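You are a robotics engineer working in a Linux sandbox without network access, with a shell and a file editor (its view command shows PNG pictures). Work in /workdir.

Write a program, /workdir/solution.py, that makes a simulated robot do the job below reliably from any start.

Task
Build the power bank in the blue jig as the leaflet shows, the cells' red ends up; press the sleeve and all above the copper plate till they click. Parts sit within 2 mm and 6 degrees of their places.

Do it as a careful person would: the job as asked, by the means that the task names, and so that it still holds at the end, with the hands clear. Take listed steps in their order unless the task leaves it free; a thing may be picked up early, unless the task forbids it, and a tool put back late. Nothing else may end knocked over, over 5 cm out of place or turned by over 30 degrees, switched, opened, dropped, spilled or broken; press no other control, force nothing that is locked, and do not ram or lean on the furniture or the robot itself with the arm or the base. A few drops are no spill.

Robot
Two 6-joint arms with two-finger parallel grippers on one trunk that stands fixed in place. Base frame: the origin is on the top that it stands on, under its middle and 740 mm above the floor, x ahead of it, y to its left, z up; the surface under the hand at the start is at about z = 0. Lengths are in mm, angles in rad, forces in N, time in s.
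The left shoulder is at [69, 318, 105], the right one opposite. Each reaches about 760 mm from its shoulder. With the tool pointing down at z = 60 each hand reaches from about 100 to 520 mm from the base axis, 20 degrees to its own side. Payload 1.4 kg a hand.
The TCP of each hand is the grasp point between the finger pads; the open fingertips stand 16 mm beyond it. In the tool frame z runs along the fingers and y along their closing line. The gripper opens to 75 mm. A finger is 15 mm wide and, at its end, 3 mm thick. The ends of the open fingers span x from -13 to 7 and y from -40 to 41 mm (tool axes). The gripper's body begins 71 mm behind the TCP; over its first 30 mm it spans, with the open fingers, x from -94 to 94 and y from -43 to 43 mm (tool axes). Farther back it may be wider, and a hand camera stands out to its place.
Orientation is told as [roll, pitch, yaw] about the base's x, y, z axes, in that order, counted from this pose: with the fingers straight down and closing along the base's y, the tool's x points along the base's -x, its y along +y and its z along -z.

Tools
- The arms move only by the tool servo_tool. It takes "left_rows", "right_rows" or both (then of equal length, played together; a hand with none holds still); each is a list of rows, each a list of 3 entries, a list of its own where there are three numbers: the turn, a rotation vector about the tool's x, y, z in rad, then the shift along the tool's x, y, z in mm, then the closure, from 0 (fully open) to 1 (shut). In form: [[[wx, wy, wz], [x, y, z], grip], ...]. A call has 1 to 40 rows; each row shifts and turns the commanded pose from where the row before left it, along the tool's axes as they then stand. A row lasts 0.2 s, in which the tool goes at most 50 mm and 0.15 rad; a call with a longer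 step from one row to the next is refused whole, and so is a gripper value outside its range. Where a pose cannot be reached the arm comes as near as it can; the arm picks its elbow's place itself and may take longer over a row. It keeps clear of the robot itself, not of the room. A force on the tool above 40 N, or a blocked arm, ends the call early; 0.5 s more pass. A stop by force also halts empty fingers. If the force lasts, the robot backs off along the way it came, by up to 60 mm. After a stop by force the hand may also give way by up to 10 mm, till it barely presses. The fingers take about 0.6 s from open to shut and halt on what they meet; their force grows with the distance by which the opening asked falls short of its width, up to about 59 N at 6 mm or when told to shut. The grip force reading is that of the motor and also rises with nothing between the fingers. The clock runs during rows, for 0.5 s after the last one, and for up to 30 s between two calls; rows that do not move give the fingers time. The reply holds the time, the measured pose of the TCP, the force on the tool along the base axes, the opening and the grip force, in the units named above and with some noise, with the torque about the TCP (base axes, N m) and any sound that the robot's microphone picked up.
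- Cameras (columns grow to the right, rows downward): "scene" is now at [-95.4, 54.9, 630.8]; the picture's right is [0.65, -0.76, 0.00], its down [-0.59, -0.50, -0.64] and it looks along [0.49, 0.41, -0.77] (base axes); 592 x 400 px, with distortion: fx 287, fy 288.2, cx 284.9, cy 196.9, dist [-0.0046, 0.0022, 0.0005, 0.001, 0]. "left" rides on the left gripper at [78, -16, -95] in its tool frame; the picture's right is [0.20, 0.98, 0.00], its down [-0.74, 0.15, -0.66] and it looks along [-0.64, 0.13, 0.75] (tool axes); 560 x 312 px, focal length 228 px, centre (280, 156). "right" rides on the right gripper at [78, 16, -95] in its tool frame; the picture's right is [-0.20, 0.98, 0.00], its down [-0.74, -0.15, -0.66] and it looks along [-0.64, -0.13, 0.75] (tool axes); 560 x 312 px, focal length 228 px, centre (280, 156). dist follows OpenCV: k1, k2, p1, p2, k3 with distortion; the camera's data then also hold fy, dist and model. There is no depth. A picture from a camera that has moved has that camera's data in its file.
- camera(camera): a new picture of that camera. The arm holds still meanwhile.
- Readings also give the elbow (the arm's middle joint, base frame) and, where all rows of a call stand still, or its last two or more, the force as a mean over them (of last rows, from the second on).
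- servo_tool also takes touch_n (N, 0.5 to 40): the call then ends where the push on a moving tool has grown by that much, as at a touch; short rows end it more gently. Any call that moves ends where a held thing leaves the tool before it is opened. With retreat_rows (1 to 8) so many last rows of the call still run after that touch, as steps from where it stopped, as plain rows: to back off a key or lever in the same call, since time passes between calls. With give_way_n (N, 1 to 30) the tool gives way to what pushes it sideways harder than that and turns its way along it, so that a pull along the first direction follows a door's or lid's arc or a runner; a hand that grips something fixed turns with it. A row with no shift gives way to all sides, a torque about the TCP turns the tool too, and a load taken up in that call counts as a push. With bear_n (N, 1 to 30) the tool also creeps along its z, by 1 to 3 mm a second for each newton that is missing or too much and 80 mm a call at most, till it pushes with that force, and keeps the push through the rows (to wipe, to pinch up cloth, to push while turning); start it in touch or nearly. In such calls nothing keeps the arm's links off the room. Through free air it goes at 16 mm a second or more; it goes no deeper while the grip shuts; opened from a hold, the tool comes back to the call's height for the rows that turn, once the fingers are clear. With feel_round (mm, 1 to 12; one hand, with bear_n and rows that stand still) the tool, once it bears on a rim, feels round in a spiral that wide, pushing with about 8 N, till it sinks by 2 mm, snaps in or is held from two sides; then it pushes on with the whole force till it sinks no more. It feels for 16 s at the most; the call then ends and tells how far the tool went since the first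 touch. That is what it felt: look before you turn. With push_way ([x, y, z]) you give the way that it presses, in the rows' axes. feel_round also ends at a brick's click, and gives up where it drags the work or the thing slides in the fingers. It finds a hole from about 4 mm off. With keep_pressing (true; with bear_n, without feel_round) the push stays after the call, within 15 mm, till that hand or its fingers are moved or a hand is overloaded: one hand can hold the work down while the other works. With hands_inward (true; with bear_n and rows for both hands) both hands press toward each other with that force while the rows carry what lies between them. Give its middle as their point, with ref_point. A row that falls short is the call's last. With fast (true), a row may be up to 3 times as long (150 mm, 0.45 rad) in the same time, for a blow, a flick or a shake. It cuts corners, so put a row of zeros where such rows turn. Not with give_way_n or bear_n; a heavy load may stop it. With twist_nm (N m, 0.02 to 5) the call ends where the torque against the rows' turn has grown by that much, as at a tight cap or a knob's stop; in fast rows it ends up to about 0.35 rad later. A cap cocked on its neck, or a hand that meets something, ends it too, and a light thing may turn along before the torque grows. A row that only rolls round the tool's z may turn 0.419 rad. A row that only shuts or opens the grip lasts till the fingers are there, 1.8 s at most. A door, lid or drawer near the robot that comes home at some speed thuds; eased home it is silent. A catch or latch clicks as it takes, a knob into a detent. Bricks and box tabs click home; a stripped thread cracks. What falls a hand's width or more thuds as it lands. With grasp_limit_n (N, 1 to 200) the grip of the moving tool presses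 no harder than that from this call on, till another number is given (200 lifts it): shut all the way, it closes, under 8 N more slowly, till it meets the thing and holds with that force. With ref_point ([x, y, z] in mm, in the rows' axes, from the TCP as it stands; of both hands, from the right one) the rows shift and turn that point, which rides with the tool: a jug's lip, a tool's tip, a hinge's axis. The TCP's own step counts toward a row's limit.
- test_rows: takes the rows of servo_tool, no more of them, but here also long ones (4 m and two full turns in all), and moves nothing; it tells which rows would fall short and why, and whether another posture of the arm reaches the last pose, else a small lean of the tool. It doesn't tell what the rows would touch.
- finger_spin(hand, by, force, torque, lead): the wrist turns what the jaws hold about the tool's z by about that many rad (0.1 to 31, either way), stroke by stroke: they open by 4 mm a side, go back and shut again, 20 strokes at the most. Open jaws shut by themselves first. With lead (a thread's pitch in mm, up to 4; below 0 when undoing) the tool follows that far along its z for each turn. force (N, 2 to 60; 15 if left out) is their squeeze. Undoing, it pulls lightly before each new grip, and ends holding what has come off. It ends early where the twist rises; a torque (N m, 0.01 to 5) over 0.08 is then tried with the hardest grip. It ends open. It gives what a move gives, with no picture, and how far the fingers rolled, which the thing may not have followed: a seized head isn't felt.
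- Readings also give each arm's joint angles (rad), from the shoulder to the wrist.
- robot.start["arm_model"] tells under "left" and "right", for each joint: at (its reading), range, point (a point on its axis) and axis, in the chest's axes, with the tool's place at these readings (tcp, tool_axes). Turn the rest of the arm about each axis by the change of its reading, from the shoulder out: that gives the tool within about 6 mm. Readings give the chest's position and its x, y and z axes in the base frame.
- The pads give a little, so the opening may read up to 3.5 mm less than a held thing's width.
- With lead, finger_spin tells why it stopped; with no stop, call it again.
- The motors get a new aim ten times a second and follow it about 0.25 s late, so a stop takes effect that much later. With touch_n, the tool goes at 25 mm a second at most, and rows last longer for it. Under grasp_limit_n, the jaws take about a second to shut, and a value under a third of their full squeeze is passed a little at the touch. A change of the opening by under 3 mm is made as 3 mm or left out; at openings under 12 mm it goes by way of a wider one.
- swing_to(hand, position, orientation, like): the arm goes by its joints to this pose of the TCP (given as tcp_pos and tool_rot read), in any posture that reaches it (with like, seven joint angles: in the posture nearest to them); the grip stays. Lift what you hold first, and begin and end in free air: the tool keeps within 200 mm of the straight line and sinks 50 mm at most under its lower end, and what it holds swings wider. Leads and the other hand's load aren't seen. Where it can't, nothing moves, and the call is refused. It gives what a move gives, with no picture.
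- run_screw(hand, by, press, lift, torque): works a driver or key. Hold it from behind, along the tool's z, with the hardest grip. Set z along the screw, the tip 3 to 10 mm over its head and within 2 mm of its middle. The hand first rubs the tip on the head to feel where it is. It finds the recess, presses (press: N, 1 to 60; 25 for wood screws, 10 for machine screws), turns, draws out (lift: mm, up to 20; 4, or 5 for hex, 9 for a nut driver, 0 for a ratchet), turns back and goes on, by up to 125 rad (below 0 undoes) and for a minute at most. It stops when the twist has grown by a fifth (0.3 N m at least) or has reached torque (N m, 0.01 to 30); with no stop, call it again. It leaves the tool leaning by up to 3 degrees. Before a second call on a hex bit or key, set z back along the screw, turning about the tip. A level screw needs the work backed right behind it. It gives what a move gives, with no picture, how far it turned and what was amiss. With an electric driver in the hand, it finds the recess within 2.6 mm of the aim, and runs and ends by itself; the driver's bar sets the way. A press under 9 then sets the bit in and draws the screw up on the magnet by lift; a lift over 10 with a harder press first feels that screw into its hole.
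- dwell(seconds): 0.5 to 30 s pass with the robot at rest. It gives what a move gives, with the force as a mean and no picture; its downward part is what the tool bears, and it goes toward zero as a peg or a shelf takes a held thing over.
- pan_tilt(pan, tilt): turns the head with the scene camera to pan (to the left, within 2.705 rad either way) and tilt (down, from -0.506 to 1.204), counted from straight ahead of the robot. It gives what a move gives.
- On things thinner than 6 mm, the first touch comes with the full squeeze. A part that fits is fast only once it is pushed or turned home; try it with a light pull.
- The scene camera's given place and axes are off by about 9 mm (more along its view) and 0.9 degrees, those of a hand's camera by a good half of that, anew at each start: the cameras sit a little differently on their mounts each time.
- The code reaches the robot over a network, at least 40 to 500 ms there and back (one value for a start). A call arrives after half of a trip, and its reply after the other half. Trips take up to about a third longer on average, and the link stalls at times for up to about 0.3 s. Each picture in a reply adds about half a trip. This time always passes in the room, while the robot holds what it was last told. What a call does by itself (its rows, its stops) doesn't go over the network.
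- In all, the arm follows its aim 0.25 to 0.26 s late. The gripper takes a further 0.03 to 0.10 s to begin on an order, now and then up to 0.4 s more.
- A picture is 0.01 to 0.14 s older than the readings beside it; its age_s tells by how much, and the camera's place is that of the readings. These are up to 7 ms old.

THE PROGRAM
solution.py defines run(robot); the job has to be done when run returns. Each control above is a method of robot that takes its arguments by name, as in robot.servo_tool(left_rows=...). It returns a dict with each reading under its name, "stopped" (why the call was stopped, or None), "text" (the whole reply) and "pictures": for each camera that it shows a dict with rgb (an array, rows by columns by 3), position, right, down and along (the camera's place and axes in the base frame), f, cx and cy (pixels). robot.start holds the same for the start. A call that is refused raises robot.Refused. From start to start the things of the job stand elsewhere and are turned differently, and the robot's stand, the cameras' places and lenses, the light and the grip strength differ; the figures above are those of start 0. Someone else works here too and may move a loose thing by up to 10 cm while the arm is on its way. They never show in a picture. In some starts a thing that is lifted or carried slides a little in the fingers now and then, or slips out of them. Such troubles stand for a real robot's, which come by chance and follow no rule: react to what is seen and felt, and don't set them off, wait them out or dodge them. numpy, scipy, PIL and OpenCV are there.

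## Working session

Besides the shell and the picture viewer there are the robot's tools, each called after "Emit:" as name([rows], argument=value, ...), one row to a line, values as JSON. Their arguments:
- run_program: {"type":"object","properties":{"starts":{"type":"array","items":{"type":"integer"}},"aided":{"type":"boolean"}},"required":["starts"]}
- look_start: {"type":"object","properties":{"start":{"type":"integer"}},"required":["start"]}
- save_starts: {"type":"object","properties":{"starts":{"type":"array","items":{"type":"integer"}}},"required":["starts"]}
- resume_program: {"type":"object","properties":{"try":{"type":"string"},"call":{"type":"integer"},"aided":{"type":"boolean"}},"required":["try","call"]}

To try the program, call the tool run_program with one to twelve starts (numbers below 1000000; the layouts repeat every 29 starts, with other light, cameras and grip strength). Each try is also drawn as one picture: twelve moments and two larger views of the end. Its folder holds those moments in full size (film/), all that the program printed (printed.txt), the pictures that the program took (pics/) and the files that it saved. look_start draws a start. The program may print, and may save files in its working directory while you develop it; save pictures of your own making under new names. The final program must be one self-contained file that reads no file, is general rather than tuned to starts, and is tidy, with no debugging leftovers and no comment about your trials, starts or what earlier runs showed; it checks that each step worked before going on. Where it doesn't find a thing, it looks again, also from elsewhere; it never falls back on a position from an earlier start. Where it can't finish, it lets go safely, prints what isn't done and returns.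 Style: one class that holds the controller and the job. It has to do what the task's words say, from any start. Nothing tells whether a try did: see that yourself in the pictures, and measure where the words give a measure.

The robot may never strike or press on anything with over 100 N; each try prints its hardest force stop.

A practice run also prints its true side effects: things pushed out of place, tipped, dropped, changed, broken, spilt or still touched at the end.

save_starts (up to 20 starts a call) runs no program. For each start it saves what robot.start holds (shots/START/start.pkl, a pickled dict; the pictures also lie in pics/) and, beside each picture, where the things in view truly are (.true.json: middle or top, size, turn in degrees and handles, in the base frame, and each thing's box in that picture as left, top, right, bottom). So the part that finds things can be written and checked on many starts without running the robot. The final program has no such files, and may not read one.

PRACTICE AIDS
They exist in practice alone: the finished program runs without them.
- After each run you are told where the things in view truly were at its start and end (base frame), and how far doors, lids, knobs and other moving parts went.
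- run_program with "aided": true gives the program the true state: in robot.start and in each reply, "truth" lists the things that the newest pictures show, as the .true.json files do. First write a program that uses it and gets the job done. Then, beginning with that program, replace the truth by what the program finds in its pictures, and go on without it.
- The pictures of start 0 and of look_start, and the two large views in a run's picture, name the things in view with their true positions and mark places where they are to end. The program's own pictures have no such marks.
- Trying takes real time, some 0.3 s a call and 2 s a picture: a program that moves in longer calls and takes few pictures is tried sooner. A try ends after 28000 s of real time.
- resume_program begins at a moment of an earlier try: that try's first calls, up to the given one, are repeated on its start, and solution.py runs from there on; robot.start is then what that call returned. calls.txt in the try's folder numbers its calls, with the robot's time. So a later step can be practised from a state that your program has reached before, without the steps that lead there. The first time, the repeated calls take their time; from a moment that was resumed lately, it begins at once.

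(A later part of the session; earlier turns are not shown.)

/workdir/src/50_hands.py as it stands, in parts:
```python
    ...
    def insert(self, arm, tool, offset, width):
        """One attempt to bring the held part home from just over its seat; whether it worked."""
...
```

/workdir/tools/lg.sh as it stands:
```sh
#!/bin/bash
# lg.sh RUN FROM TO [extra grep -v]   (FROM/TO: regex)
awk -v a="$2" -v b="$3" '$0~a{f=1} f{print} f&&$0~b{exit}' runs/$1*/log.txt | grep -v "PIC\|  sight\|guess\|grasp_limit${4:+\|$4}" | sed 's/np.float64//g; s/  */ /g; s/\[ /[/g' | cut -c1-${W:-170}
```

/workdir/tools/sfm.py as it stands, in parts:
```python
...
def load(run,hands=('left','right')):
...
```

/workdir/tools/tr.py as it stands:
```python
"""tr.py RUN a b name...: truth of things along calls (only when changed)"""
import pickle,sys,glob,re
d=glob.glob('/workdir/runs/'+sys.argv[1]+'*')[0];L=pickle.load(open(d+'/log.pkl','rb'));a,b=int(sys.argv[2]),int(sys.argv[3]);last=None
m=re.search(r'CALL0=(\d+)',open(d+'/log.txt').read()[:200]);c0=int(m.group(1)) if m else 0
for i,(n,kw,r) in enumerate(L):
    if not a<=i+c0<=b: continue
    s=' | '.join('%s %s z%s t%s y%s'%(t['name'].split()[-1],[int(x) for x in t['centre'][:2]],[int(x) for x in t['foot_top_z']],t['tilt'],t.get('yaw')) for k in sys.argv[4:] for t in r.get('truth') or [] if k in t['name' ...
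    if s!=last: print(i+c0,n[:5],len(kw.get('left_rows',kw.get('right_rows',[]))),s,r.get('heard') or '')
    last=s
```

```bash
cd /workdir && tools/lg.sh 019_start34 'MARK 368' 'MARK 446' 'land' | head -40; ls runs/019_start34/show | tr '\n' ' ' | tail -c 300; echo; cat tools/sh.py
```

```text
== MARK 368 built copper plate cpu 105 wall 1202
PLAN board right 7.86 [408.64 -180.71 16.03] [-0.14 0. -0.99] 57
 spot board 0.18 1.0 [-0.15 0.08 -0.14 0.21 -1.33 -1. ]
 GONE board
 MISSED board 56.8
explore right 110.59 306.96 ['board'] []
 NEW board 154 0.39 [407.76 -180.33 20.86] 1.0 []
 NEW torch 155 0.07 [537.24 -110.08 2.23] 0.0 []
explore right 145.15 215.05 ['board'] [('board', 0.39)]
PLAN board right 13.85 [408.25 -180.21 16.12] [-0.14 0. -0.99] 57
 spot board 0.12 1.0 [-0.13 0.03 -0.01 0.66 -1.35 -1.04]
 GONE board
 MISSED board 56.8
explore right 109.82 319.95 ['board'] []
 NEW board 160 0.46 [408.16 -180.32 20.87] 1.0 []
 NEW torch 164 0.12 [581.64 -107.4 8.5 ] 0.0 []
explore right 162.39 226.12 ['board'] [('board', 0.46)]
PLAN board right 16.82 [408.29 -180.59 15.61] [-0.41 0. -0.91] 57
 spot board 0.12 0.93 [-0.14 0.1 0.08 -0.1 -0.91 -1.12]
 GONE board
 MISSED board 56.8
explore right 115.03 335.56 ['board'] []
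 NEW board 165 0.36 [407.67 -181.43 21.41] 1.0 []
explore right 149.94 242.66 ['board'] [('board', 0.36)]
 NEW cell 168 0.11 [319.61 51.59 8.96] 0.0 []
explore right 75.42 195.01 ['board'] [('board', 0.38)]
PLAN board right 19.83 [407.96 -180.39 15.58] [-0.14 0. -0.99] 57
 spot board 0.22 1.0 [-0.01 -0.04 0.19 0.49 0.3 -0.2 ]
 GONE board
 MISSED board 56.8
explore right 101.45 321.19 ['board'] []
 NEW board 169 0.39 [408.2 -179.08 21.53] 1.0 []
explore right 146.52 234.37 ['board'] [('board', 0.39)]
PLAN board right 22.82 [408.37 -180.29 15.59] [-0.41 0. -0.91] 57
 spot board 0.14 0.94 [-0.12 0.08 0.1 -0.11 -0.57 -0.82]
 GONE board
 MISSED board 56.8
explore right 111.83 344.27 ['board'] []
 NEW board 171 0.44 [408.07 -180.34 21.19] 1.0 []
explore right 158.27 248.99 ['board'] [('board', 0.44)]
png 245.png 248.png 254.png 256.png 264.png 267.png 273.png 275.png 281.png 284.png 290.png 292.png 298.png 301.png 309.png 311.png 317.png 320.png 322.png 328.png 330.png 345.png 349.png 351.png 357.png 359.png 363.png 368.png 371.png 379.png 387.png 397.png 406.png 414.png 422.png 431.png 444.png 
"""sh.py run n1 n2 ... [crop=x0,y0,x1,y1] [cols=2]: tile show pictures"""
import sys,glob,cv2,numpy as np
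import os
if os.path.exists('/workdir/view/a.png'): os.remove('/workdir/view/a.png')
d=glob.glob('/workdir/runs/'+sys.argv[1]+'*')[0];crop=(250,0,900,560);cols=2;sc=1;fs=[]
for a in sys.argv[2:]:
    if a.startswith('crop='): crop=eval(a[5:])
    elif a.startswith('cols='): cols=int(a[5:])
    elif a.startswith('sc='): sc=float(a[3:])
    elif '/' in a: r,n=a.split('/');fs.append(glob.glob('/workdir/runs/'+r+'*')[0]+'/show/%03d.png'%int(n))
    else: fs.append(d+'/show/%03d.png'%int(a))
ims=[cv2.resize(cv2.imread(f)[crop[1]:crop[3],crop[0]:crop[2]],None,fx=sc,fy=sc,interpolation=cv2.INTER_AREA if sc<1 else cv2.INTER_CUBIC) for f in fs];h,w=ims[0].shape[:2]
M=np.zeros((h*((len(ims)+cols-1)//cols),w*cols,3),np.uint8)
for k,i in enumerate(ims): M[k//cols*h:k//cols*h+h,k%cols*w:k%cols*w+w]=i
cv2.imwrite('/workdir/view/a.png',M)
```

```bash
cd /workdir && tools/lg.sh 019_start30 'MARK 309' 'XXXX' 'land' | head -48; python tools/tr.py 019_start30 309 380 copper
```

```text
== MARK 309 built sleeve cpu 75 wall 932
PLAN copper plate left 7.4 [319.84 -87.88 16.15] [0.14 0. -0.99] 61.7
 spot copper plate 0.68 0.92 [-0.08 -0.01 -0.05 -0.72 -0.2 0.99]
 spot copper plate 0.65 1.0 [-0.17 -0.04 0.05 -0.31 -0.14 1.68]
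 load copper plate 0.63 460 [1.16 -0.56 -0.14 1.01 -0.06 -0.86] wide 0.64 460 [1.22 -0.42 -0.19 1.18 -0.11 -1.14]
 stack 0.43 451 [-0.04 0.02 0.17 -0.06 -0.14 -0.08] 0.39 381 [0.11 0.02 -0.06 -0.06]
 load copper plate 0.63 460 [1.17 -0.68 -0.1 0.95 -0.03 -0.78] wide 0.63 460 [1.22 -0.58 -0.13 1.07 -0.07 -0.98]
 stack 0.4 448 [-0.07 0. 0. -0.84 -0.94 0.02] 0.36 377 [-0.08 -0.05 -0.02 -0.05]
== MARK 323 aimed copper plate cpu 77 wall 956
 touch [0.01 -0.79 -0.18 -4.02]
 down 0.0 1.18
 load copper plate 0.61 459 [1.05 -0.56 -0.18 0.99 -0.07 -0.99] wide 0.61 459 [1.07 -0.42 -0.19 1.16 -0.11 -1.25]
 stack 0.35 392 [0.01 0. 0.2 0.67 0.4 0.32] 0.35 358 [0.09 0.02 0.04 0.05]
 tug [3.42 1.62 0.44]
 AGAIN copper plate
 load copper plate 0.63 460 [1.17 -0.5 -0.2 1.08 -0.1 -0.98] wide 0.64 460 [1.24 -0.4 -0.22 1.21 -0.14 -1.2 ]
 stack 0.43 463 [0.01 0.02 0.03 -0.29 -0. -0.09] 0.42 397 [-0.04 -0.02 0.01 -0.04]
== MARK 331 aimed copper plate cpu 78 wall 982
 touch [0.02 0.01 1.1 -4.15]
 down 1.0 1.45
 load copper plate 0.62 460 [1.05 -0.77 -0.12 0.81 -0.04 -0.7 ] wide 0.62 459 [1.04 -0.63 -0.15 0.96 -0.08 -0.95]
 stack 0.33 459 [-0.15 0.02 0.26 1.08 0.2 0.83] 0.36 385 [0.17 0.08 -0.02 0.17]
 tug [2.16 1.75 -0.32]
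 AGAIN copper plate
 load copper plate 0.62 460 [1.24 -0.47 -0.25 1.07 -0.1 -0.99] wide 0.63 460 [1.24 -0.33 -0.3 1.26 -0.16 -1.3 ]
 stack 0.39 467 [-0.08 -0.03 -0.11 -0.78 -0.79 0.33] 0.36 400 [-0.04 -0.04 -0.07 -0.02]
== MARK 338 aimed copper plate cpu 79 wall 1002
 touch [-0.23 -0.46 0.74 -3.5 ]
 down 0.0 0.91
 load copper plate 0.61 460 [1.2 -0.73 -0.21 0.88 -0.07 -0.82] wide 0.62 460 [1.27 -0.63 -0.22 1.02 -0.1 -1.03]
 stack 0.38 406 [-0.03 -0.02 0.11 0.5 0.25 0.24] 0.37 381 [0.05 0.03 0.01 0.02]
 tug [4.68 1.96 0.27]
 AGAIN copper plate
 load copper plate 0.62 459 [1.07 -0.51 -0.27 1.14 -0.12 -1.07] wide 0.62 459 [1.08 -0.3 -0.35 1.37 -0.2 -1.44]
 stack 0.38 430 [-0.07 -0.03 -0. -0.14 -0.48 0.5 ] 0.37 361 [-0.1 -0.1 -0. -0.02]
== MARK 346 aimed copper plate cpu 80 wall 1026
 touch [0.24 -0.5 2.22 -4.29]
 down 0.0 1.31
 load copper plate 0.59 459 [0.91 -0.71 -0.12 0.91 -0.05 -0.87] wide 0.59 459 [0.97 -0.63 -0.14 1.02 -0.09 -1.09]
 stack 0.35 392 [-0.04 -0.06 0.05 0.8 0.06 0.12] 0.34 365 [0.08 0.03 0.01 -0.02]
 tug [3.41 2.36 0.88]
 AGAIN copper plate
 load copper plate 0.63 460 [1.17 -0.61 -0.19 1.05 -0.1 -0.93] wide 0.64 460 [1.26 -0.5 -0.22 1.19 -0.14 -1.17]
 stack 0.41 455 [-0.05 -0.04 -0.1 -0.35 -0.75 0.12] 0.38 390 [-0.12 -0.07 -0.01 -0.03]
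== MARK 353 aimed copper plate cpu 81 wall 1043
 touch [0.02 -1.02 0.01 1.16]
 rub 8 [0.09 6.46 1.86 -3.57]
 down 1.0 2.03
309 camer 0 plate [318,-90] z[16,27] t0 y-90 
318 servo 1 plate [318,-90] z[16,28] t2 y-90 
319 servo 8 plate [317,-89] z[82,97] t2 y-90 
320 servo 7 plate [258,60] z[104,116] t2 y-90 
322 servo 2 plate [259,59] z[98,110] t1 y-90 
324 servo 5 plate [258,59] z[84,97] t2 y-90 
326 servo 4 plate [263,61] z[84,97] t2 y-90 
328 servo 2 plate [261,59] z[84,97] t1 y-90 
330 servo 3 plate [260,58] z[96,108] t1 y-90 
331 camer 0 plate [260,58] z[97,109] t1 y-90 
332 servo 5 plate [260,61] z[84,97] t2 y-90 
333 servo 4 plate [262,62] z[84,97] t3 y-90 
335 servo 2 plate [261,60] z[84,96] t2 y-89 
336 servo 2 plate [261,59] z[85,98] t2 y-90 
337 servo 3 plate [261,58] z[95,106] t1 y-90 
339 servo 5 plate [259,60] z[85,98] t2 y-91 
340 servo 10 plate [259,59] z[85,97] t1 y-91 
341 servo 4 plate [264,62] z[84,96] t2 y-91 
343 servo 2 plate [261,59] z[84,96] t1 y-91 
344 servo 2 plate [261,59] z[85,97] t1 y-91 
345 servo 4 plate [260,59] z[94,106] t1 y-91 
347 servo 5 plate [259,61] z[84,98] t2 y-90 
348 servo 4 plate [263,62] z[84,97] t2 y-91 
350 servo 2 plate [261,60] z[84,96] t2 y-90 
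351 servo 2 plate [261,60] z[85,98] t2 y-90 
352 servo 4 plate [260,59] z[97,109] t1 y-90 
353 camer 0 plate [260,58] z[97,109] t1 y-90 
354 servo 5 plate [259,59] z[90,102] t1 y-89 
355 servo 16 plate [265,60] z[84,98] t2 y-89 
356 servo 4 plate [264,61] z[84,97] t2 y-89 
358 servo 2 plate [261,59] z[84,96] t1 y-89 
359 servo 2 plate [261,59] z[85,97] t1 y-89 
360 servo 3 plate [260,59] z[95,107] t1 y-89 
361 camer 0 plate [260,59] z[96,108] t1 y-89 
362 servo 5 plate [258,58] z[91,103] t1 y-92 
363 servo 16 plate [264,60] z[84,99] t3 y-92 
364 servo 10 plate [261,59] z[84,96] t1 y-91 
365 servo 4 plate [263,62] z[84,96] t2 y-92 
367 servo 2 plate [261,60] z[84,96] t1 y-91 
368 servo 2 plate [261,59] z[85,97] t1 y-91 
369 servo 3 plate [259,58] z[94,106] t1 y-91 
370 servo 3 plate [260,58] z[103,115] t1 y-91 
371 servo 6 plate [316,-89] z[81,94] t1 y-90 
373 servo 7 plate [318,-90] z[25,37] t1 y-90 
374 servo 5 plate [318,-91] z[16,27] t1 y-90 
375 servo 2 plate [319,-91] z[18,30] t1 y-90 
376 servo 1 plate [319,-92] z[16,27] t0 y-90 
```

```bash
cd /workdir && python tools/tr.py 019_start30 322 358 copper sleeve frame 'bottom' | cut -c1-200 | head -30; python tools/sh.py 019_start30 323 327 342 357 crop=300,60,850,500 sc=1.1
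```

```text
322 servo 2 plate [259,59] z[98,110] t1 y-90 | sleeve [260,60] z[19,84] t0 y90 | frame [260,60] z[16,91] t0 y-90 | cap [260,60] z[12,22] t0 y-90 
324 servo 5 plate [258,59] z[84,97] t2 y-90 | sleeve [260,60] z[19,84] t0 y90 | frame [259,59] z[16,92] t0 y-90 | cap [260,60] z[12,22] t0 y-90 
326 servo 4 plate [263,61] z[84,97] t2 y-90 | sleeve [260,60] z[19,84] t0 y90 | frame [261,60] z[16,93] t2 y-90 | cap [260,60] z[12,22] t0 y-90 
328 servo 2 plate [261,59] z[84,97] t1 y-90 | sleeve [260,60] z[19,84] t0 y90 | frame [260,59] z[16,91] t0 y-90 | cap [260,60] z[12,22] t0 y-90 
329 servo 2 plate [261,59] z[84,97] t1 y-90 | sleeve [260,60] z[19,84] t0 y90 | frame [260,59] z[16,92] t0 y-90 | cap [260,60] z[12,22] t0 y-90 
330 servo 3 plate [260,58] z[96,108] t1 y-90 | sleeve [260,60] z[19,84] t0 y90 | frame [260,59] z[16,91] t0 y-90 | cap [260,60] z[12,22] t0 y-90 
331 camer 0 plate [260,58] z[97,109] t1 y-90 | sleeve [260,60] z[19,84] t0 y90 | frame [260,59] z[16,91] t0 y-90 | cap [260,60] z[12,22] t0 y-90 
332 servo 5 plate [260,61] z[84,97] t2 y-90 | sleeve [260,60] z[19,84] t0 y90 | frame [260,60] z[16,91] t0 y-90 | cap [260,60] z[12,22] t0 y-90 
333 servo 4 plate [262,62] z[84,97] t3 y-90 | sleeve [260,60] z[19,84] t0 y90 | frame [261,61] z[16,93] t1 y-90 | cap [260,60] z[12,22] t0 y-90 
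335 servo 2 plate [261,60] z[84,96] t2 y-89 | sleeve [260,60] z[19,84] t0 y90 | frame [260,60] z[16,91] t0 y-90 | cap [260,60] z[12,22] t0 y-90 
336 servo 2 plate [261,59] z[85,98] t2 y-90 | sleeve [260,60] z[19,84] t0 y90 | frame [260,60] z[16,91] t0 y-90 | cap [260,60] z[12,22] t0 y-90 
337 servo 3 plate [261,58] z[95,106] t1 y-90 | sleeve [260,60] z[19,84] t0 y90 | frame [260,60] z[16,91] t0 y-90 | cap [260,60] z[12,22] t0 y-90 
339 servo 5 plate [259,60] z[85,98] t2 y-91 | sleeve [260,60] z[19,84] t0 y90 | frame [259,60] z[16,92] t0 y-90 | cap [260,60] z[12,22] t0 y-90 
340 servo 10 plate [259,59] z[85,97] t1 y-91 | sleeve [260,60] z[19,84] t0 y90 | frame [259,60] z[16,92] t0 y-90 | cap [260,60] z[12,22] t0 y-90 
341 servo 4 plate [264,62] z[84,96] t2 y-91 | sleeve [260,60] z[19,84] t0 y90 | frame [262,61] z[16,95] t3 y-90 | cap [260,60] z[12,22] t0 y-90 
343 servo 2 plate [261,59] z[84,96] t1 y-91 | sleeve [260,60] z[19,84] t0 y90 | frame [260,60] z[16,91] t0 y-90 | cap [260,60] z[12,22] t0 y-90 
344 servo 2 plate [261,59] z[85,97] t1 y-91 | sleeve [260,60] z[19,84] t0 y90 | frame [260,60] z[16,91] t0 y-90 | cap [260,60] z[12,22] t0 y-90 
345 servo 4 plate [260,59] z[94,106] t1 y-91 | sleeve [260,60] z[19,84] t0 y90 | frame [260,60] z[16,91] t0 y-90 | cap [260,60] z[12,22] t0 y-90 
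347 servo 5 plate [259,61] z[84,98] t2 y-90 | sleeve [260,60] z[19,84] t0 y90 | frame [259,60] z[16,91] t0 y-90 | cap [260,60] z[12,22] t0 y-90 
348 servo 4 plate [263,62] z[84,97] t2 y-91 | sleeve [260,60] z[19,84] t0 y90 | frame [261,61] z[16,95] t2 y-90 | cap [260,60] z[12,22] t0 y-90 
350 servo 2 plate [261,60] z[84,96] t2 y-90 | sleeve [260,60] z[19,84] t0 y90 | frame [260,60] z[16,91] t0 y-90 | cap [260,60] z[12,22] t0 y-90 
351 servo 2 plate [261,60] z[85,98] t2 y-90 | sleeve [260,60] z[19,84] t0 y90 | frame [260,60] z[16,91] t0 y-90 | cap [260,60] z[12,22] t0 y-90 
352 servo 4 plate [260,59] z[97,109] t1 y-90 | sleeve [260,60] z[19,84] t0 y90 | frame [260,60] z[16,91] t0 y-90 | cap [260,60] z[12,22] t0 y-90 
353 camer 0 plate [260,58] z[97,109] t1 y-90 | sleeve [260,60] z[19,84] t0 y90 | frame [260,60] z[16,91] t0 y-90 | cap [260,60] z[12,22] t0 y-90 
354 servo 5 plate [259,59] z[90,102] t1 y-89 | sleeve [260,60] z[19,84] t0 y90 | frame [260,60] z[16,91] t0 y-90 | cap [260,60] z[12,22] t0 y-90 
355 servo 16 plate [265,60] z[84,98] t2 y-89 | sleeve [260,60] z[19,84] t0 y90 | frame [262,60] z[16,94] t4 y-89 | cap [260,60] z[12,22] t0 y-90 
356 servo 4 plate [264,61] z[84,97] t2 y-89 | sleeve [260,60] z[19,84] t0 y90 | frame [262,60] z[16,94] t3 y-89 | cap [260,60] z[12,22] t0 y-90 
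358 servo 2 plate [261,59] z[84,96] t1 y-89 | sleeve [260,60] z[19,84] t0 y90 | frame [260,60] z[16,92] t1 y-89 | cap [260,60] z[12,22] t0 y-90 
```

View /workdir/view/a.png

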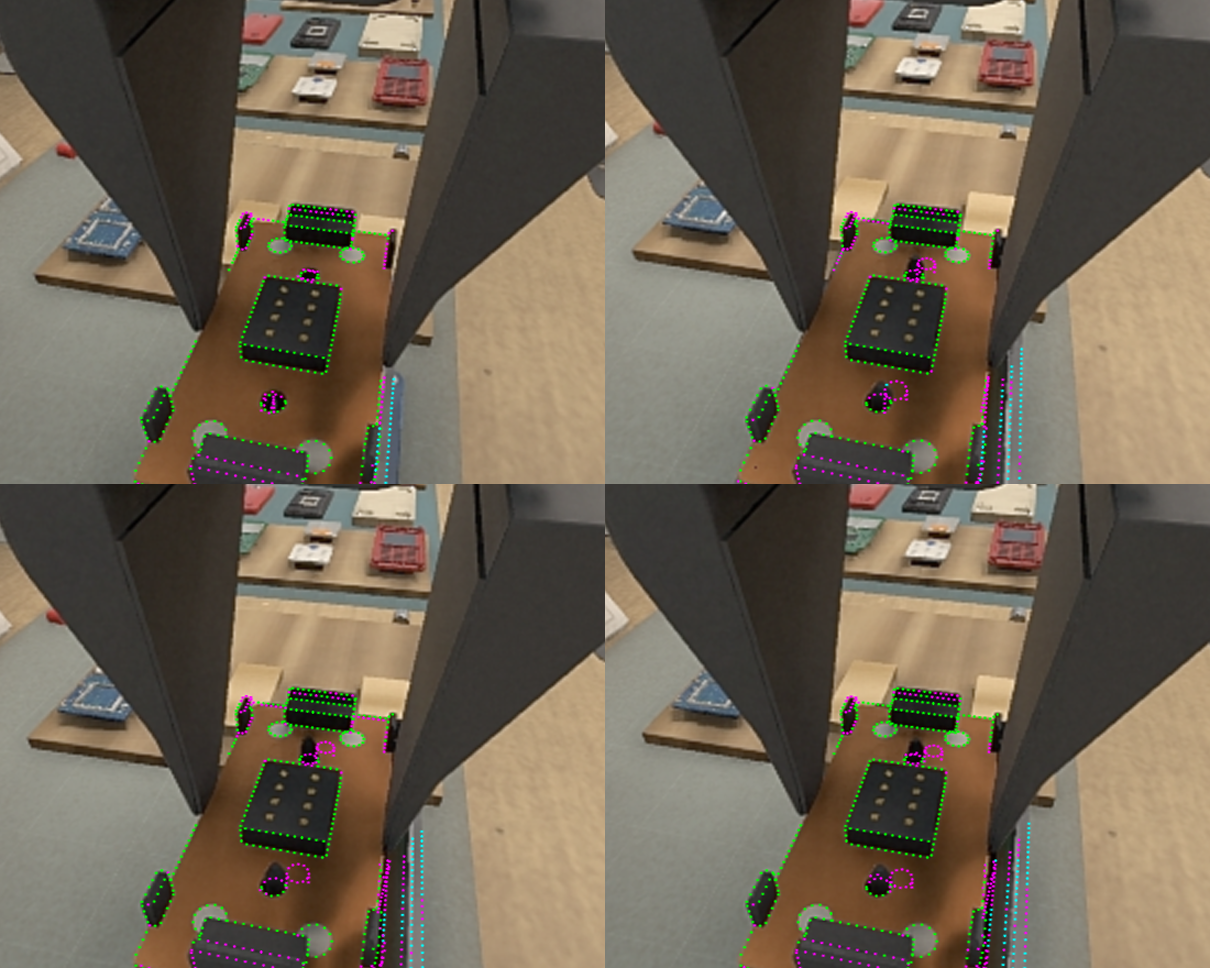

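```bash
cd /workdir && tools/lg.sh 019_start29 'MARK 494' 'XXXX' 'land\|  press [12][0-9]' | head -64; python tools/tr.py 019_start29 494 600 button | cut -c1-100 | head -70
```

```text
== MARK 494 built board cpu 86 wall 1578
explore left 110.35 139.34 ['button'] [('button', 0.34)]
SHIFT button [120.51 159.13 5.7 ] ('left', (9.258594538663617), array([149.39, 531.48, 0.87]), (0.984807753012208), array([0.85, 0. , -0.53]))
 spot button 0.62 0.92 [-0.39 -0.46 0.31 -1.23 0.18 -0.12]
 spot button 0.65 1.0 [-0.45 -0.1 0.49 0.1 -0.11 -0.21]
 load button 0.79 23 [-0.16 -0.93 0.22 -0.34 0.59 0.1 ] wide 0.9 14 [-0.12 -7.15 0.11 -0.15 0.61 -0.58]
 #511 l n=7 {} pos [135.3, 529.7, 66.1] F [-0.3, -0.7, 1.6] op 8.2 {'left hand out of reach, approached as far as the arm can': "row 5 (row 5: the arm would meet the robo
 put inf
 load button 0.66 22 [-0.03 -1.01 0.02 -0.15 0.61 -0.08] wide 0.77 13 [-0.11 -8.38 0.08 0.31 0.69 -1.1 ]
 put -0.34
SHIFT button [108.9 165.04 5. ] ('left', (9.296469778273382), array([148.95, 531.93, 0.87]), (0.984807753012208), array([0.85, 0. , -0.53]))
 spot button 0.86 0.87 [-0.45 -0.5 -0.14 -0.7 0.15 -0.61]
 spot button 0.73 1.0 [-0.85 -1.39 0.48 -0.65 -0.75 -0.26]
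 load button 0.88 22 [-0.03 -1.29 0.01 0.18 0.38 0.05] wide 0.96 10 [0. -7.73 -0. 0.14 0.1 0.03]
 put 1.04
PLAN button left 3.62 [150.79 531.79 0. ] [0. 0. -1.] 27
 spot button 0.46 1.0 [1.98 -0.91 6.46 1.08 1.19 -1.83]
 spot button 0.52 1.0 [3.61 0.79 -10. -0.2 2.15 0.56]
 load button 0.0 0 [0. 0. 0. 0. -0. 0.] wide 0.93 6 [0.05 -5. 0. 1.01 1.02 -0.47]
 SLID
 stack 0.43 1475 [0.06 0.29 0.18 -0.06 -1.74 -0.13] 0.41 1180 [0.33 0.15 -0.11 -0. ]
 load button 0.94 6 [0.04 -0.16 0. -0.02 0.1 0.13] wide 0.91 7 [0.08 8.15 0. -2.41 0.42 3.45]
 stack 0.41 1436 [0.08 0.32 0.28 -0.48 -1.56 -0.18] 0.39 1125 [0.43 -0.03 -0.21 0.01]
== MARK 552 aimed button cpu 93 wall 1686
 touch [-0.17 1.67 0.57 -2.04]
 rub 8 [-0.38 6.55 0.77 -2.76]
 down 0.0 -0.36
 press 7 [-0.76 1.36 -0.81] [-3.0, -3.3, 4.3] 0
 press 31 [-1.77 1.15 -4.91] [-0.9, -1.3, 28.9] 0
 press 33 [-2. 0.87 -6.64] [0.4, -2.3, 29.5] 0
 press 33 [-2. 0.88 -7.04] [-2.0, -0.9, 31.3] 0
 AGAIN button
 load button 0.96 6 [-0.01 0.01 -0. -0.07 -0.12 -0.04] wide 0.96 6 [-0.02 0.12 -0. -0.2 -0.09 0.16]
 stack 0.38 1422 [0.02 0.27 0.78 -0.31 -1.03 -0.19] 0.39 1117 [0.6 0.04 -0.21 0. ]
== MARK 566 aimed button cpu 93 wall 1739
 touch [0.34 1.17 0.99 -1.59]
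 rub 8 [-0.04 6.6 1.33 -1.85]
 rub 8 [-0.04 7.28 2.12 -2.19]
 rub 6 [-0.14 5.67 1.68 -2.55]
 down 0.0 -0.15
 press 7 [0.02 1.18 -1. ] [-1.2, -0.8, 6.2] 0
 press 31 [-1.16 0.77 -4.94] [-0.9, -0.6, 29.4] 0
 press 33 [-1.7 0.77 -6.8 ] [-0.1, -0.1, 30.5] 0
 press 33 [-1.79 1.07 -7.2 ] [0.9, -0.7, 33.4] 0
 AGAIN button
 load button 0.96 6 [0.03 -0.06 0. -0.04 0.14 0.07] wide 0.97 6 [0.01 0.12 0. -0.41 0.16 0.57]
 stack 0.4 1429 [0.05 0.21 0.8 -0.48 -0.9 -0.15] 0.43 1119 [0.96 0.22 -0.34 0.07]
== MARK 582 aimed button cpu 94 wall 1816
 touch [-0.07 1.06 0.61 -2.69]
 down 0.0 -0.29
 press 7 [1.36 0.62 -1.04] [2.5, 2.9, 7.4] 0
 press 31 [0.77 0.76 -5.03] [-0.5, 0.9, 29.8] 0
 press 33 [0.71 0.88 -6.7 ] [0.1, -0.3, 31.7] 0
 press 33 [0.83 0.99 -7.18] [0.7, 0.4, 31.9] 0
 AGAIN button
 load button 0.95 6 [0.03 0.07 0.01 0.03 0.15 0.05] wide 0.94 8 [0.1 8.85 -0. -2.88 0.51 4.2 ]
 stack 0.45 1441 [0.09 0.2 0.7 -0.44 -0.57 -0.22] 0.45 1135 [0.36 0.07 -0.16 0. ]
== MARK 595 aimed button cpu 94 wall 1861
 touch [0.15 1.21 0.77 -1.84]
 rub 8 [-0.17 6.04 1.38 -2.52]
 down 0.0 -0.12
 press 7 [-0.39 0.49 -0.9 ] [-0.1, -0.2, 6.3] 0
 press 31 [-0.52 0.11 -4.5 ] [-1.5, -1.3, 28.7] 0
 press 33 [-1.15 -0.17 -6.73] [-1.1, -1.3, 29.9] 0
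494 camer 0  
```

```bash
cd /workdir && python tools/sh.py 019_start29 494 552 566 582 crop=350,120,800,480 sc=1.4; python - <<'E'
import pickle
L=pickle.load(open('/workdir/runs/019_start29/log.pkl','rb'))
for i in (494,552,556,560,566):
    print(i,[(t['name'][:8],t['centre'],t['foot_top_z'],t['tilt']) for t in L[i][2].get('truth',[]) if 'cell' not in t['name']])
E
ls runs/019_start29/show | tr '\n' ' ' | cut -c900-1300
```

```text
494 [('bottom c', [260.0, 410.0, 17.0], [12.0, 22.0], 0), ('spring p', [259.0, 409.0, 17.0], [15.0, 19.0], 0), ('copper c', [261.0, 409.0, 90.0], [84.0, 95.0], 0), ('outer sl', [260.0, 410.0, 52.0], [19.0, 84.0], 0), ('charging', [261.0, 409.0, 97.0], [92.0, 102.0], 0), ('charge i', [159.0, 454.0, 6.0], [0.0, 12.0], 0), ('torch mo', [491.0, 117.0, 6.0], [0.0, 12.0], 0)]
552 [('bottom c', [260.0, 410.0, 17.0], [12.0, 22.0], 0), ('spring p', [259.0, 409.0, 17.0], [15.0, 19.0], 0), ('copper c', [261.0, 409.0, 90.0], [84.0, 95.0], 0), ('outer sl', [260.0, 410.0, 52.0], [19.0, 84.0], 0), ('charging', [261.0, 409.0, 97.0], [92.0, 102.0], 0), ('charge i', [159.0, 454.0, 6.0], [0.0, 12.0], 0), ('torch mo', [491.0, 117.0, 6.0], [0.0, 12.0], 0)]
556 [('bottom c', [260.0, 410.0, 17.0], [12.0, 22.0], 0), ('spring p', [260.0, 409.0, 17.0], [14.0, 19.0], 0), ('copper c', [263.0, 408.0, 89.0], [84.0, 95.0], 1), ('outer sl', [260.0, 410.0, 51.0], [19.0, 84.0], 0), ('charging', [263.0, 408.0, 97.0], [91.0, 102.0], 1), ('charge i', [159.0, 454.0, 6.0], [0.0, 12.0], 0), ('torch mo', [491.0, 117.0, 6.0], [0.0, 12.0], 0)]
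560 [('bottom c', [260.0, 410.0, 17.0], [12.0, 22.0], 0), ('spring p', [260.0, 409.0, 17.0], [14.0, 19.0], 0), ('copper c', [263.0, 408.0, 89.0], [84.0, 94.0], 0), ('outer sl', [260.0, 410.0, 51.0], [19.0, 84.0], 0), ('charging', [263.0, 408.0, 96.0], [91.0, 101.0], 0), ('charge i', [159.0, 454.0, 6.0], [0.0, 12.0], 0), ('torch mo', [491.0, 117.0, 6.0], [0.0, 12.0], 0)]
566 [('bottom c', [260.0, 410.0, 17.0], [12.0, 22.0], 0), ('spring p', [260.0, 409.0, 17.0], [15.0, 19.0], 0), ('copper c', [261.0, 408.0, 90.0], [84.0, 95.0], 0), ('outer sl', [260.0, 410.0, 52.0], [19.0, 84.0], 0), ('charging', [261.0, 408.0, 97.0], [92.0, 102.0], 0), ('charge i', [159.0, 454.0, 6.0], [0.0, 12.0], 0), ('torch mo', [491.0, 117.0, 6.0], [0.0, 12.0], 0)]
png 480.png 494.png 499.png 501.png 510.png 515.png 523.png 525.png 534.png 542.png 544.png 550.png 552.png 566.png 582.png 595.png 609.png 623.png 640.png 648.png 650.png 658.png 660.png 673.png 686.png 699.png 713.png 727.png 742.png 750.png 752.png 761.png 763.png 769.png 771.png 784.png 797.png 811.png 825.png 839.png 855.png 863.png 865.png 871.png 873.png 887.png 901.png 915.png 929.png 943.p
```

View /workdir/view/a.png

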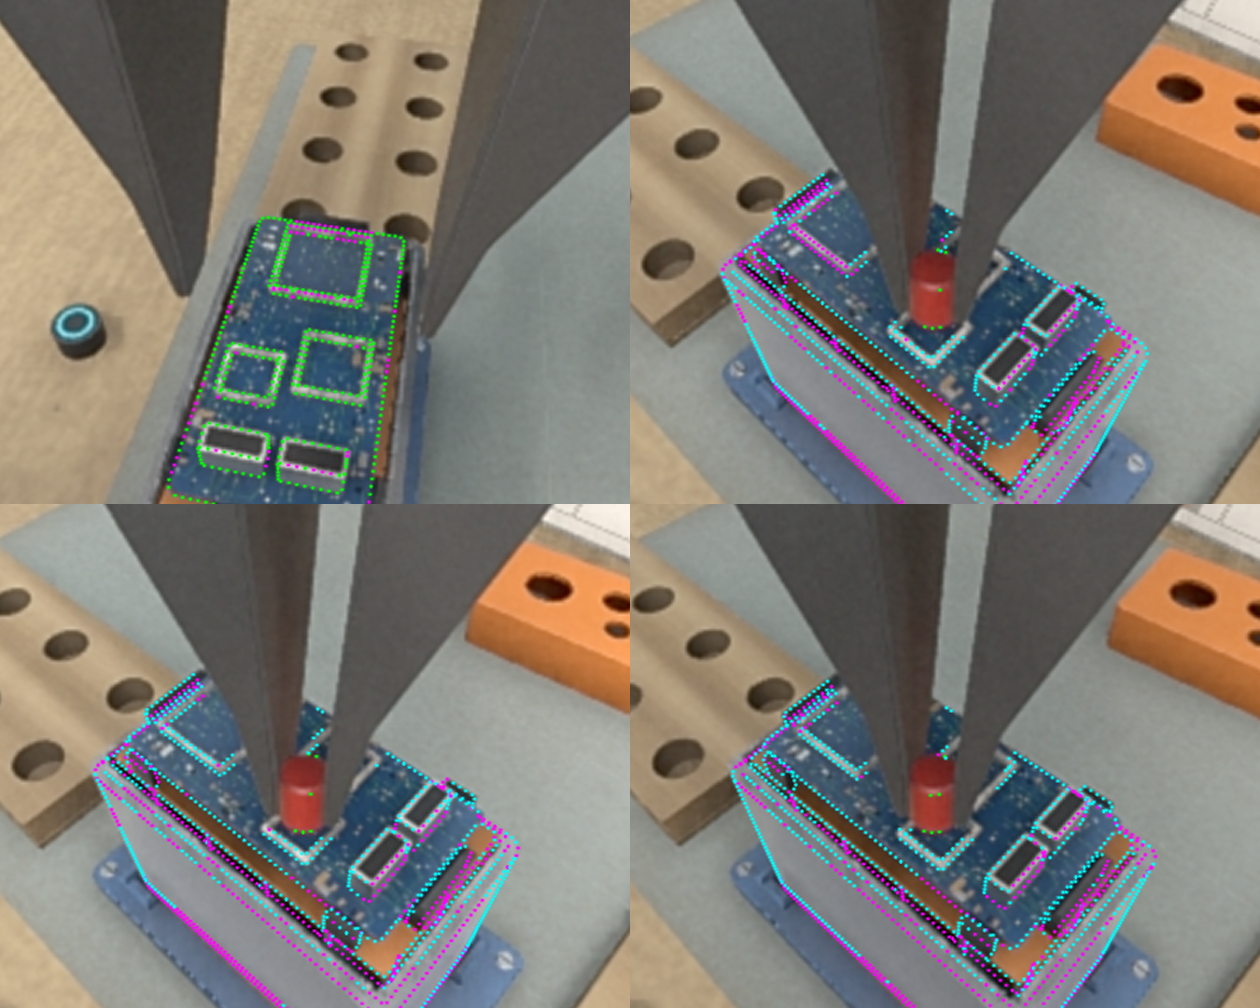

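```bash
cd /workdir && python tools/tr.py 019_start29 0 1200 button | cut -c1-100 | grep -v "[0-9]  $" | head -50; python - <<'E'
import pickle
L=pickle.load(open('/workdir/runs/019_start29/log.pkl','rb'))
for i,(n,kw,r) in enumerate(L):
    t=[t for t in r.get('truth') or [] if 'button' in t['name']]
    if t: print(i,t[0]); break
E
ls view | head -50
```

```text
0 start 0 cap [115,164] z[0,10] t90 y-119 
8 camer 0 cap [115,164] z[0,10] t90 y-119 
0 {'name': 'button cap', 'centre': [115.0, 164.0, 5.0], 'size': [10.0, 10.0, 14.0], 'yaw': -119.0, 'tilt': 90, 'foot_top_z': [0.0, 10.0]}
a.png
b.png
c.png
m0.png
m12.png
m18.png
m24.png
m6.png
med_left.png
med_right.png
```

```bash
cd /workdir && ls runs/019_start29 | grep -v state_; ls runs/019_start29/pics | head -5; ls runs/019_start29/film; cat runs/019_start29/printed.txt | head; sed -n '552,566p' runs/019_start29/calls.txt | cut -c1-220; python - <<'E'
import pickle
L=pickle.load(open('/workdir/runs/019_start29/log.pkl','rb'))
print(L[560][2]['text'][:1500])
print([ (t['name'],t['size']) for t in L[0][2]['truth'] if 'cell' not in t['name']])
E
```

```text
calls.txt
film
film.png
log.pkl
log.txt
pics
printed.txt
show
solution.py
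000_left.json
000_left.png
000_right.json
000_right.png
000_scene.json
00_0s.png
01_48s.png
02_110s.png
03_187s.png
04_290s.png
05_405s.png
06_618s.png
07_804s.png
08_997s.png
09_1226s.png
10_1433s.png
11_1726s.png
Not done: button
552 931.5 s camera
553 933.5 s servo_tool
554 937.3 s servo_tool
555 938.5 s servo_tool
556 939.7 s servo_tool
557 940.8 s servo_tool
558 942.0 s servo_tool
559 943.2 s servo_tool
560 944.4 s servo_tool
561 945.6 s servo_tool
562 946.7 s servo_tool
563 947.9 s servo_tool
564 948.9 s servo_tool
565 949.9 s servo_tool
566 949.9 s camera
clock: 944.4
left_tcp_pos: [256.6, 405.1, 107.0]
left_tool_rot: [0.035, 0.056, 0.586]
left_force: [-0.9, -1.3, 28.9]
left_moment: [-0.01, -0.1, 0.07]
left_opening: 8.4
left_gripper_force: 58.9
left_joint angles: [-0.489, 0.037, 0.0, 1.871, 1.292, 1.599, 0.098]
left_elbow: [86.1, 314.1, 369.0]
right_tcp_pos: [264.2, -302.3, 458.6]
right_tool_rot: [0.009, -1.236, -0.014]
right_force: [1.0, -0.2, 0.7]
right_moment: [0.02, -0.01, -0.01]
right_opening: 75.0
right_gripper_force: 0.0
right_joint angles: [-0.03, -0.452, 0.0, 1.044, 1.314, 1.546, -0.005]
right_elbow: [-34.9, -297.0, 342.8]
left joints allow a turn about the tool's z of: [2.269, -2.094]
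chest position: [0.0, -0.1, 105.1]
chest axes: [[1.0, 0.0, 0.0003], [0.0, 1.0, 0.0004], [-0.0003, -0.0004, 1.0]]
head pan, tilt: [1.005, 1.1]
[('bottom cap', [100.0, 56.0, 10.0]), ('spring plate', [89.0, 45.0, 5.0]), ('copper contact plate', [89.0, 45.0, 10.0]), ('outer sleeve', [100.0, 56.0, 65.0]), ('charging board', [80.0, 40.0, 10.0]), ('charge indicator', [20.0, 20.0, 12.0]), ('torch module', [13.0, 13.0, 12.0]), ('button cap', [10.0, 10.0, 14.0])]
```

```bash
cd /workdir && python tools/sh.py 019_start29 499 501 525 534 542 544 crop=430,150,730,400 sc=1.4 cols=3
```

```text
(no output)
```

View /workdir/view/a.png

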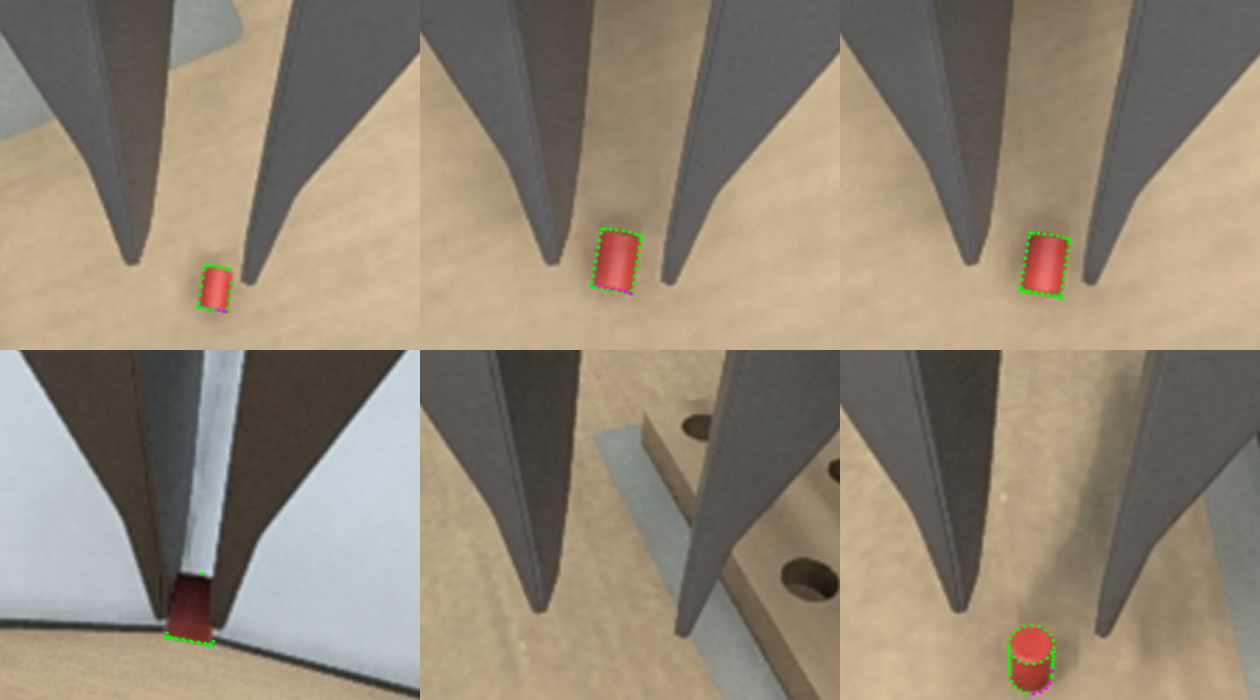

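```bash
cd /workdir && python - <<'E'
import pickle
L=pickle.load(open('/workdir/runs/019_start29/log.pkl','rb'))
for i in (0,2,4,6,8,10,12,14,20,22,499,500,501,525,534,544,545,640,648,650):
    print(i,L[i][0],L[i][1].get('camera'),''.join(t['name'][:3]+' ' for t in L[i][2].get('truth',[])))
E
ls shots | tr '\n' ' '; grep -l button shots/*/pics/*.true.json | head -3; python - <<'E'
import json,glob
for s in sorted(glob.glob('/workdir/shots/*'),key=lambda s:int(s.split('/')[-1])):
    seen={}
    for f in glob.glob(s+'/pics/*.true.json'):
        d=json.load(open(f)); d=d if isinstance(d,list) else d.get('things',d)
        for t in d:
            if t.get('tilt'): seen[t['name'][:6]]=(t['tilt'],t['yaw'])
    print(s.split('/')[-1],seen,end='; ')
E
```

```text
0 start None bot spr cel rou rou rou rou rou rou rou cop out cha cha tor but 
2 swing_to None bot spr cel rou rou rou rou rou rou rou cop out cha cha tor but 
4 swing_to None bot spr cel rou rou rou rou rou rou rou cop out cha cha tor but 
6 camera scene bot spr cel rou rou rou rou rou rou rou rou cop out cha cha tor 
8 camera scene bot spr cel rou rou rou rou rou rou rou cop out cha cha tor but 
10 camera right bot spr cel rou rou rou rou rou rou rou cop out cha cha tor but 
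12 camera right bot spr cel rou rou rou rou rou rou rou rou cop out cha cha tor 
14 camera right bot spr cel rou rou rou rou rou rou rou rou cop out cha cha tor 
20 servo_tool None bot spr cel rou rou rou rou rou rou rou rou cop out cha cha tor 
22 servo_tool None bot spr cel rou rou rou rou rou rou rou rou cop out cha cha tor 
499 camera left bot spr cel rou rou rou rou rou rou rou rou cop out cha cha tor 
500 servo_tool None bot spr cel rou rou rou rou rou rou rou rou cop out cha cha tor 
501 camera left bot spr cel rou rou rou rou rou rou rou rou cop out cha cha tor 
525 camera left bot spr cel rou rou rou rou rou rou rou rou cop out cha cha tor 
534 camera left bot spr cel rou rou rou rou rou rou rou rou cop out cha cha tor 
544 camera left bot spr cel rou rou rou rou rou rou rou rou cop out cha cha tor 
545 servo_tool None bot spr cel rou rou rou rou rou rou rou rou cop out cha cha tor 
640 camera left bot spr cel rou rou rou rou rou rou rou rou cop out cha cha tor 
648 camera left bot spr cel rou rou rou rou rou rou rou rou cop out cha cha tor 
650 camera left bot spr cel rou rou rou rou rou rou rou rou cop out cha cha tor 
0 1 10 11 12 13 14 15 16 17 18 19 2 20 21 22 23 24 25 26 27 28 3 4 5 6 7 8 9 shots/0/pics/000_left.true.json
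shots/0/pics/000_right.true.json
shots/0/pics/000_scene.true.json
0 {'button': (90, -119.0)}; 1 {'torch ': (90, -1.0), 'button': (90, -102.0)}; 2 {'button': (90, -135.0)}; 3 {}; 4 {'round ': (90, 132.0), 'button': (90, 178.0)}; 5 {}; 6 {}; 7 {}; 8 {}; 9 {}; 10 {'button': (90, 29.0)}; 11 {'torch ': (90, 10.0)}; 12 {}; 13 {}; 14 {}; 15 {'button': (90, 74.0)}; 16 {}; 17 {}; 18 {'charge': (34, 78.0)}; 19 {'round ': (90, -4.0), 'torch ': (90, 1.0)}; 20 {'button': (90, 42.0)}; 21 {}; 22 {'button': (90, 97.0)}; 23 {'round ': (90, -84.0)}; 24 {'round ': (90, 90.0)}; 25 {}; 26 {'button': (90, 72.0)}; 27 {}; 28 {}; 
```

```bash
cd /workdir && cat > /tmp/btn.py <<'E'
import json,glob,cv2,numpy as np,pickle,sys
sys.path.insert(0,'/workdir')
crops=[]
for d in sorted(glob.glob('/workdir/runs/01[0-9]_start*')):
    for f in sorted(glob.glob(d+'/pics/*_left.png')+glob.glob(d+'/pics/*_right.png')):
        im=cv2.imread(f); b,g,r=[im[...,k].astype(float)+10 for k in range(3)]
        m=np.uint8((np.log(r/g)>0.6)&(np.abs(np.log(b/g))<0.25)&(r>70))
        n,l,st,c=cv2.connectedComponentsWithStats(m)
        for k in range(1,n):
            if 180<st[k,4]<900:
                x,y=c[k].astype(int)
                if 22<x<538 and 22<y<290:
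                    cr=im[y-22:y+22,x-22:x+22]
                    gr=(np.log((cr[...,1]+10.)/(cr[...,2]+10.))>0.3).sum()
                    bl=(np.log((cr[...,0]+10.)/(cr[...,2]+10.))>0.3).sum()
                    if gr<15 and bl<50: crops.append((st[k,4],f,cr))
print(len(crops))
crops.sort(key=lambda c:-c[0]); crops=crops[:48]
M=np.zeros((176*6,176*8,3),np.uint8)
for k,(a,f,cr) in enumerate(crops):
    t=cv2.resize(cr[::-1,::-1],None,fx=4,fy=4,interpolation=cv2.INTER_CUBIC); p=f.split('/')
    cv2.putText(t,p[3][1:3]+p[3][9:]+' '+p[-1][:3],(2,12),0,.45,(255,255,255))
    M[k//8*176:k//8*176+176,k%8*176:k%8*176+176]=t
cv2.imwrite('/workdir/view/a.png',M)
E
python /tmp/btn.py; ls pics | head -30
```

```text
202
```

View /workdir/view/a.png

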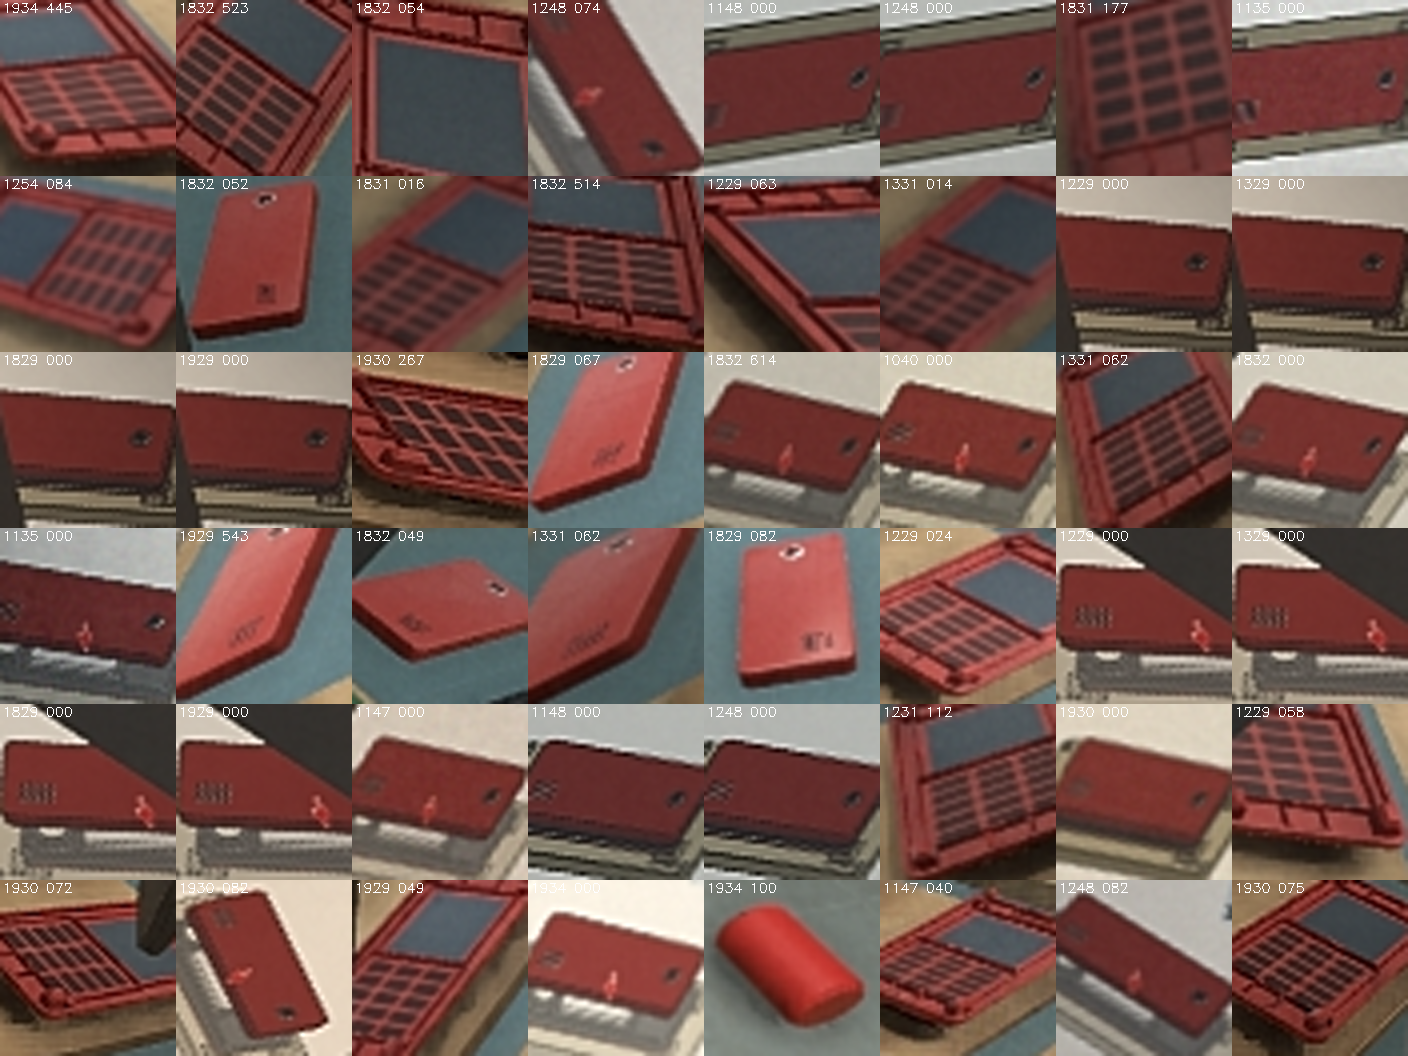

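```bash
cd /workdir && sed -i 's/if 180<st\[k,4\]<900:/if 90<st[k,4]<900 and max(st[k,2:4])<1.75*min(st[k,2:4]) and st[k,4]>0.55*st[k,2]*st[k,3] and np.median((r\/g)[l==k])>2.4:/; s/if gr<15 and bl<50:/if gr<15 and bl<300 and (cr.max(2)<50).sum()<500:/' /tmp/btn.py && python /tmp/btn.py
```

```text
145
```

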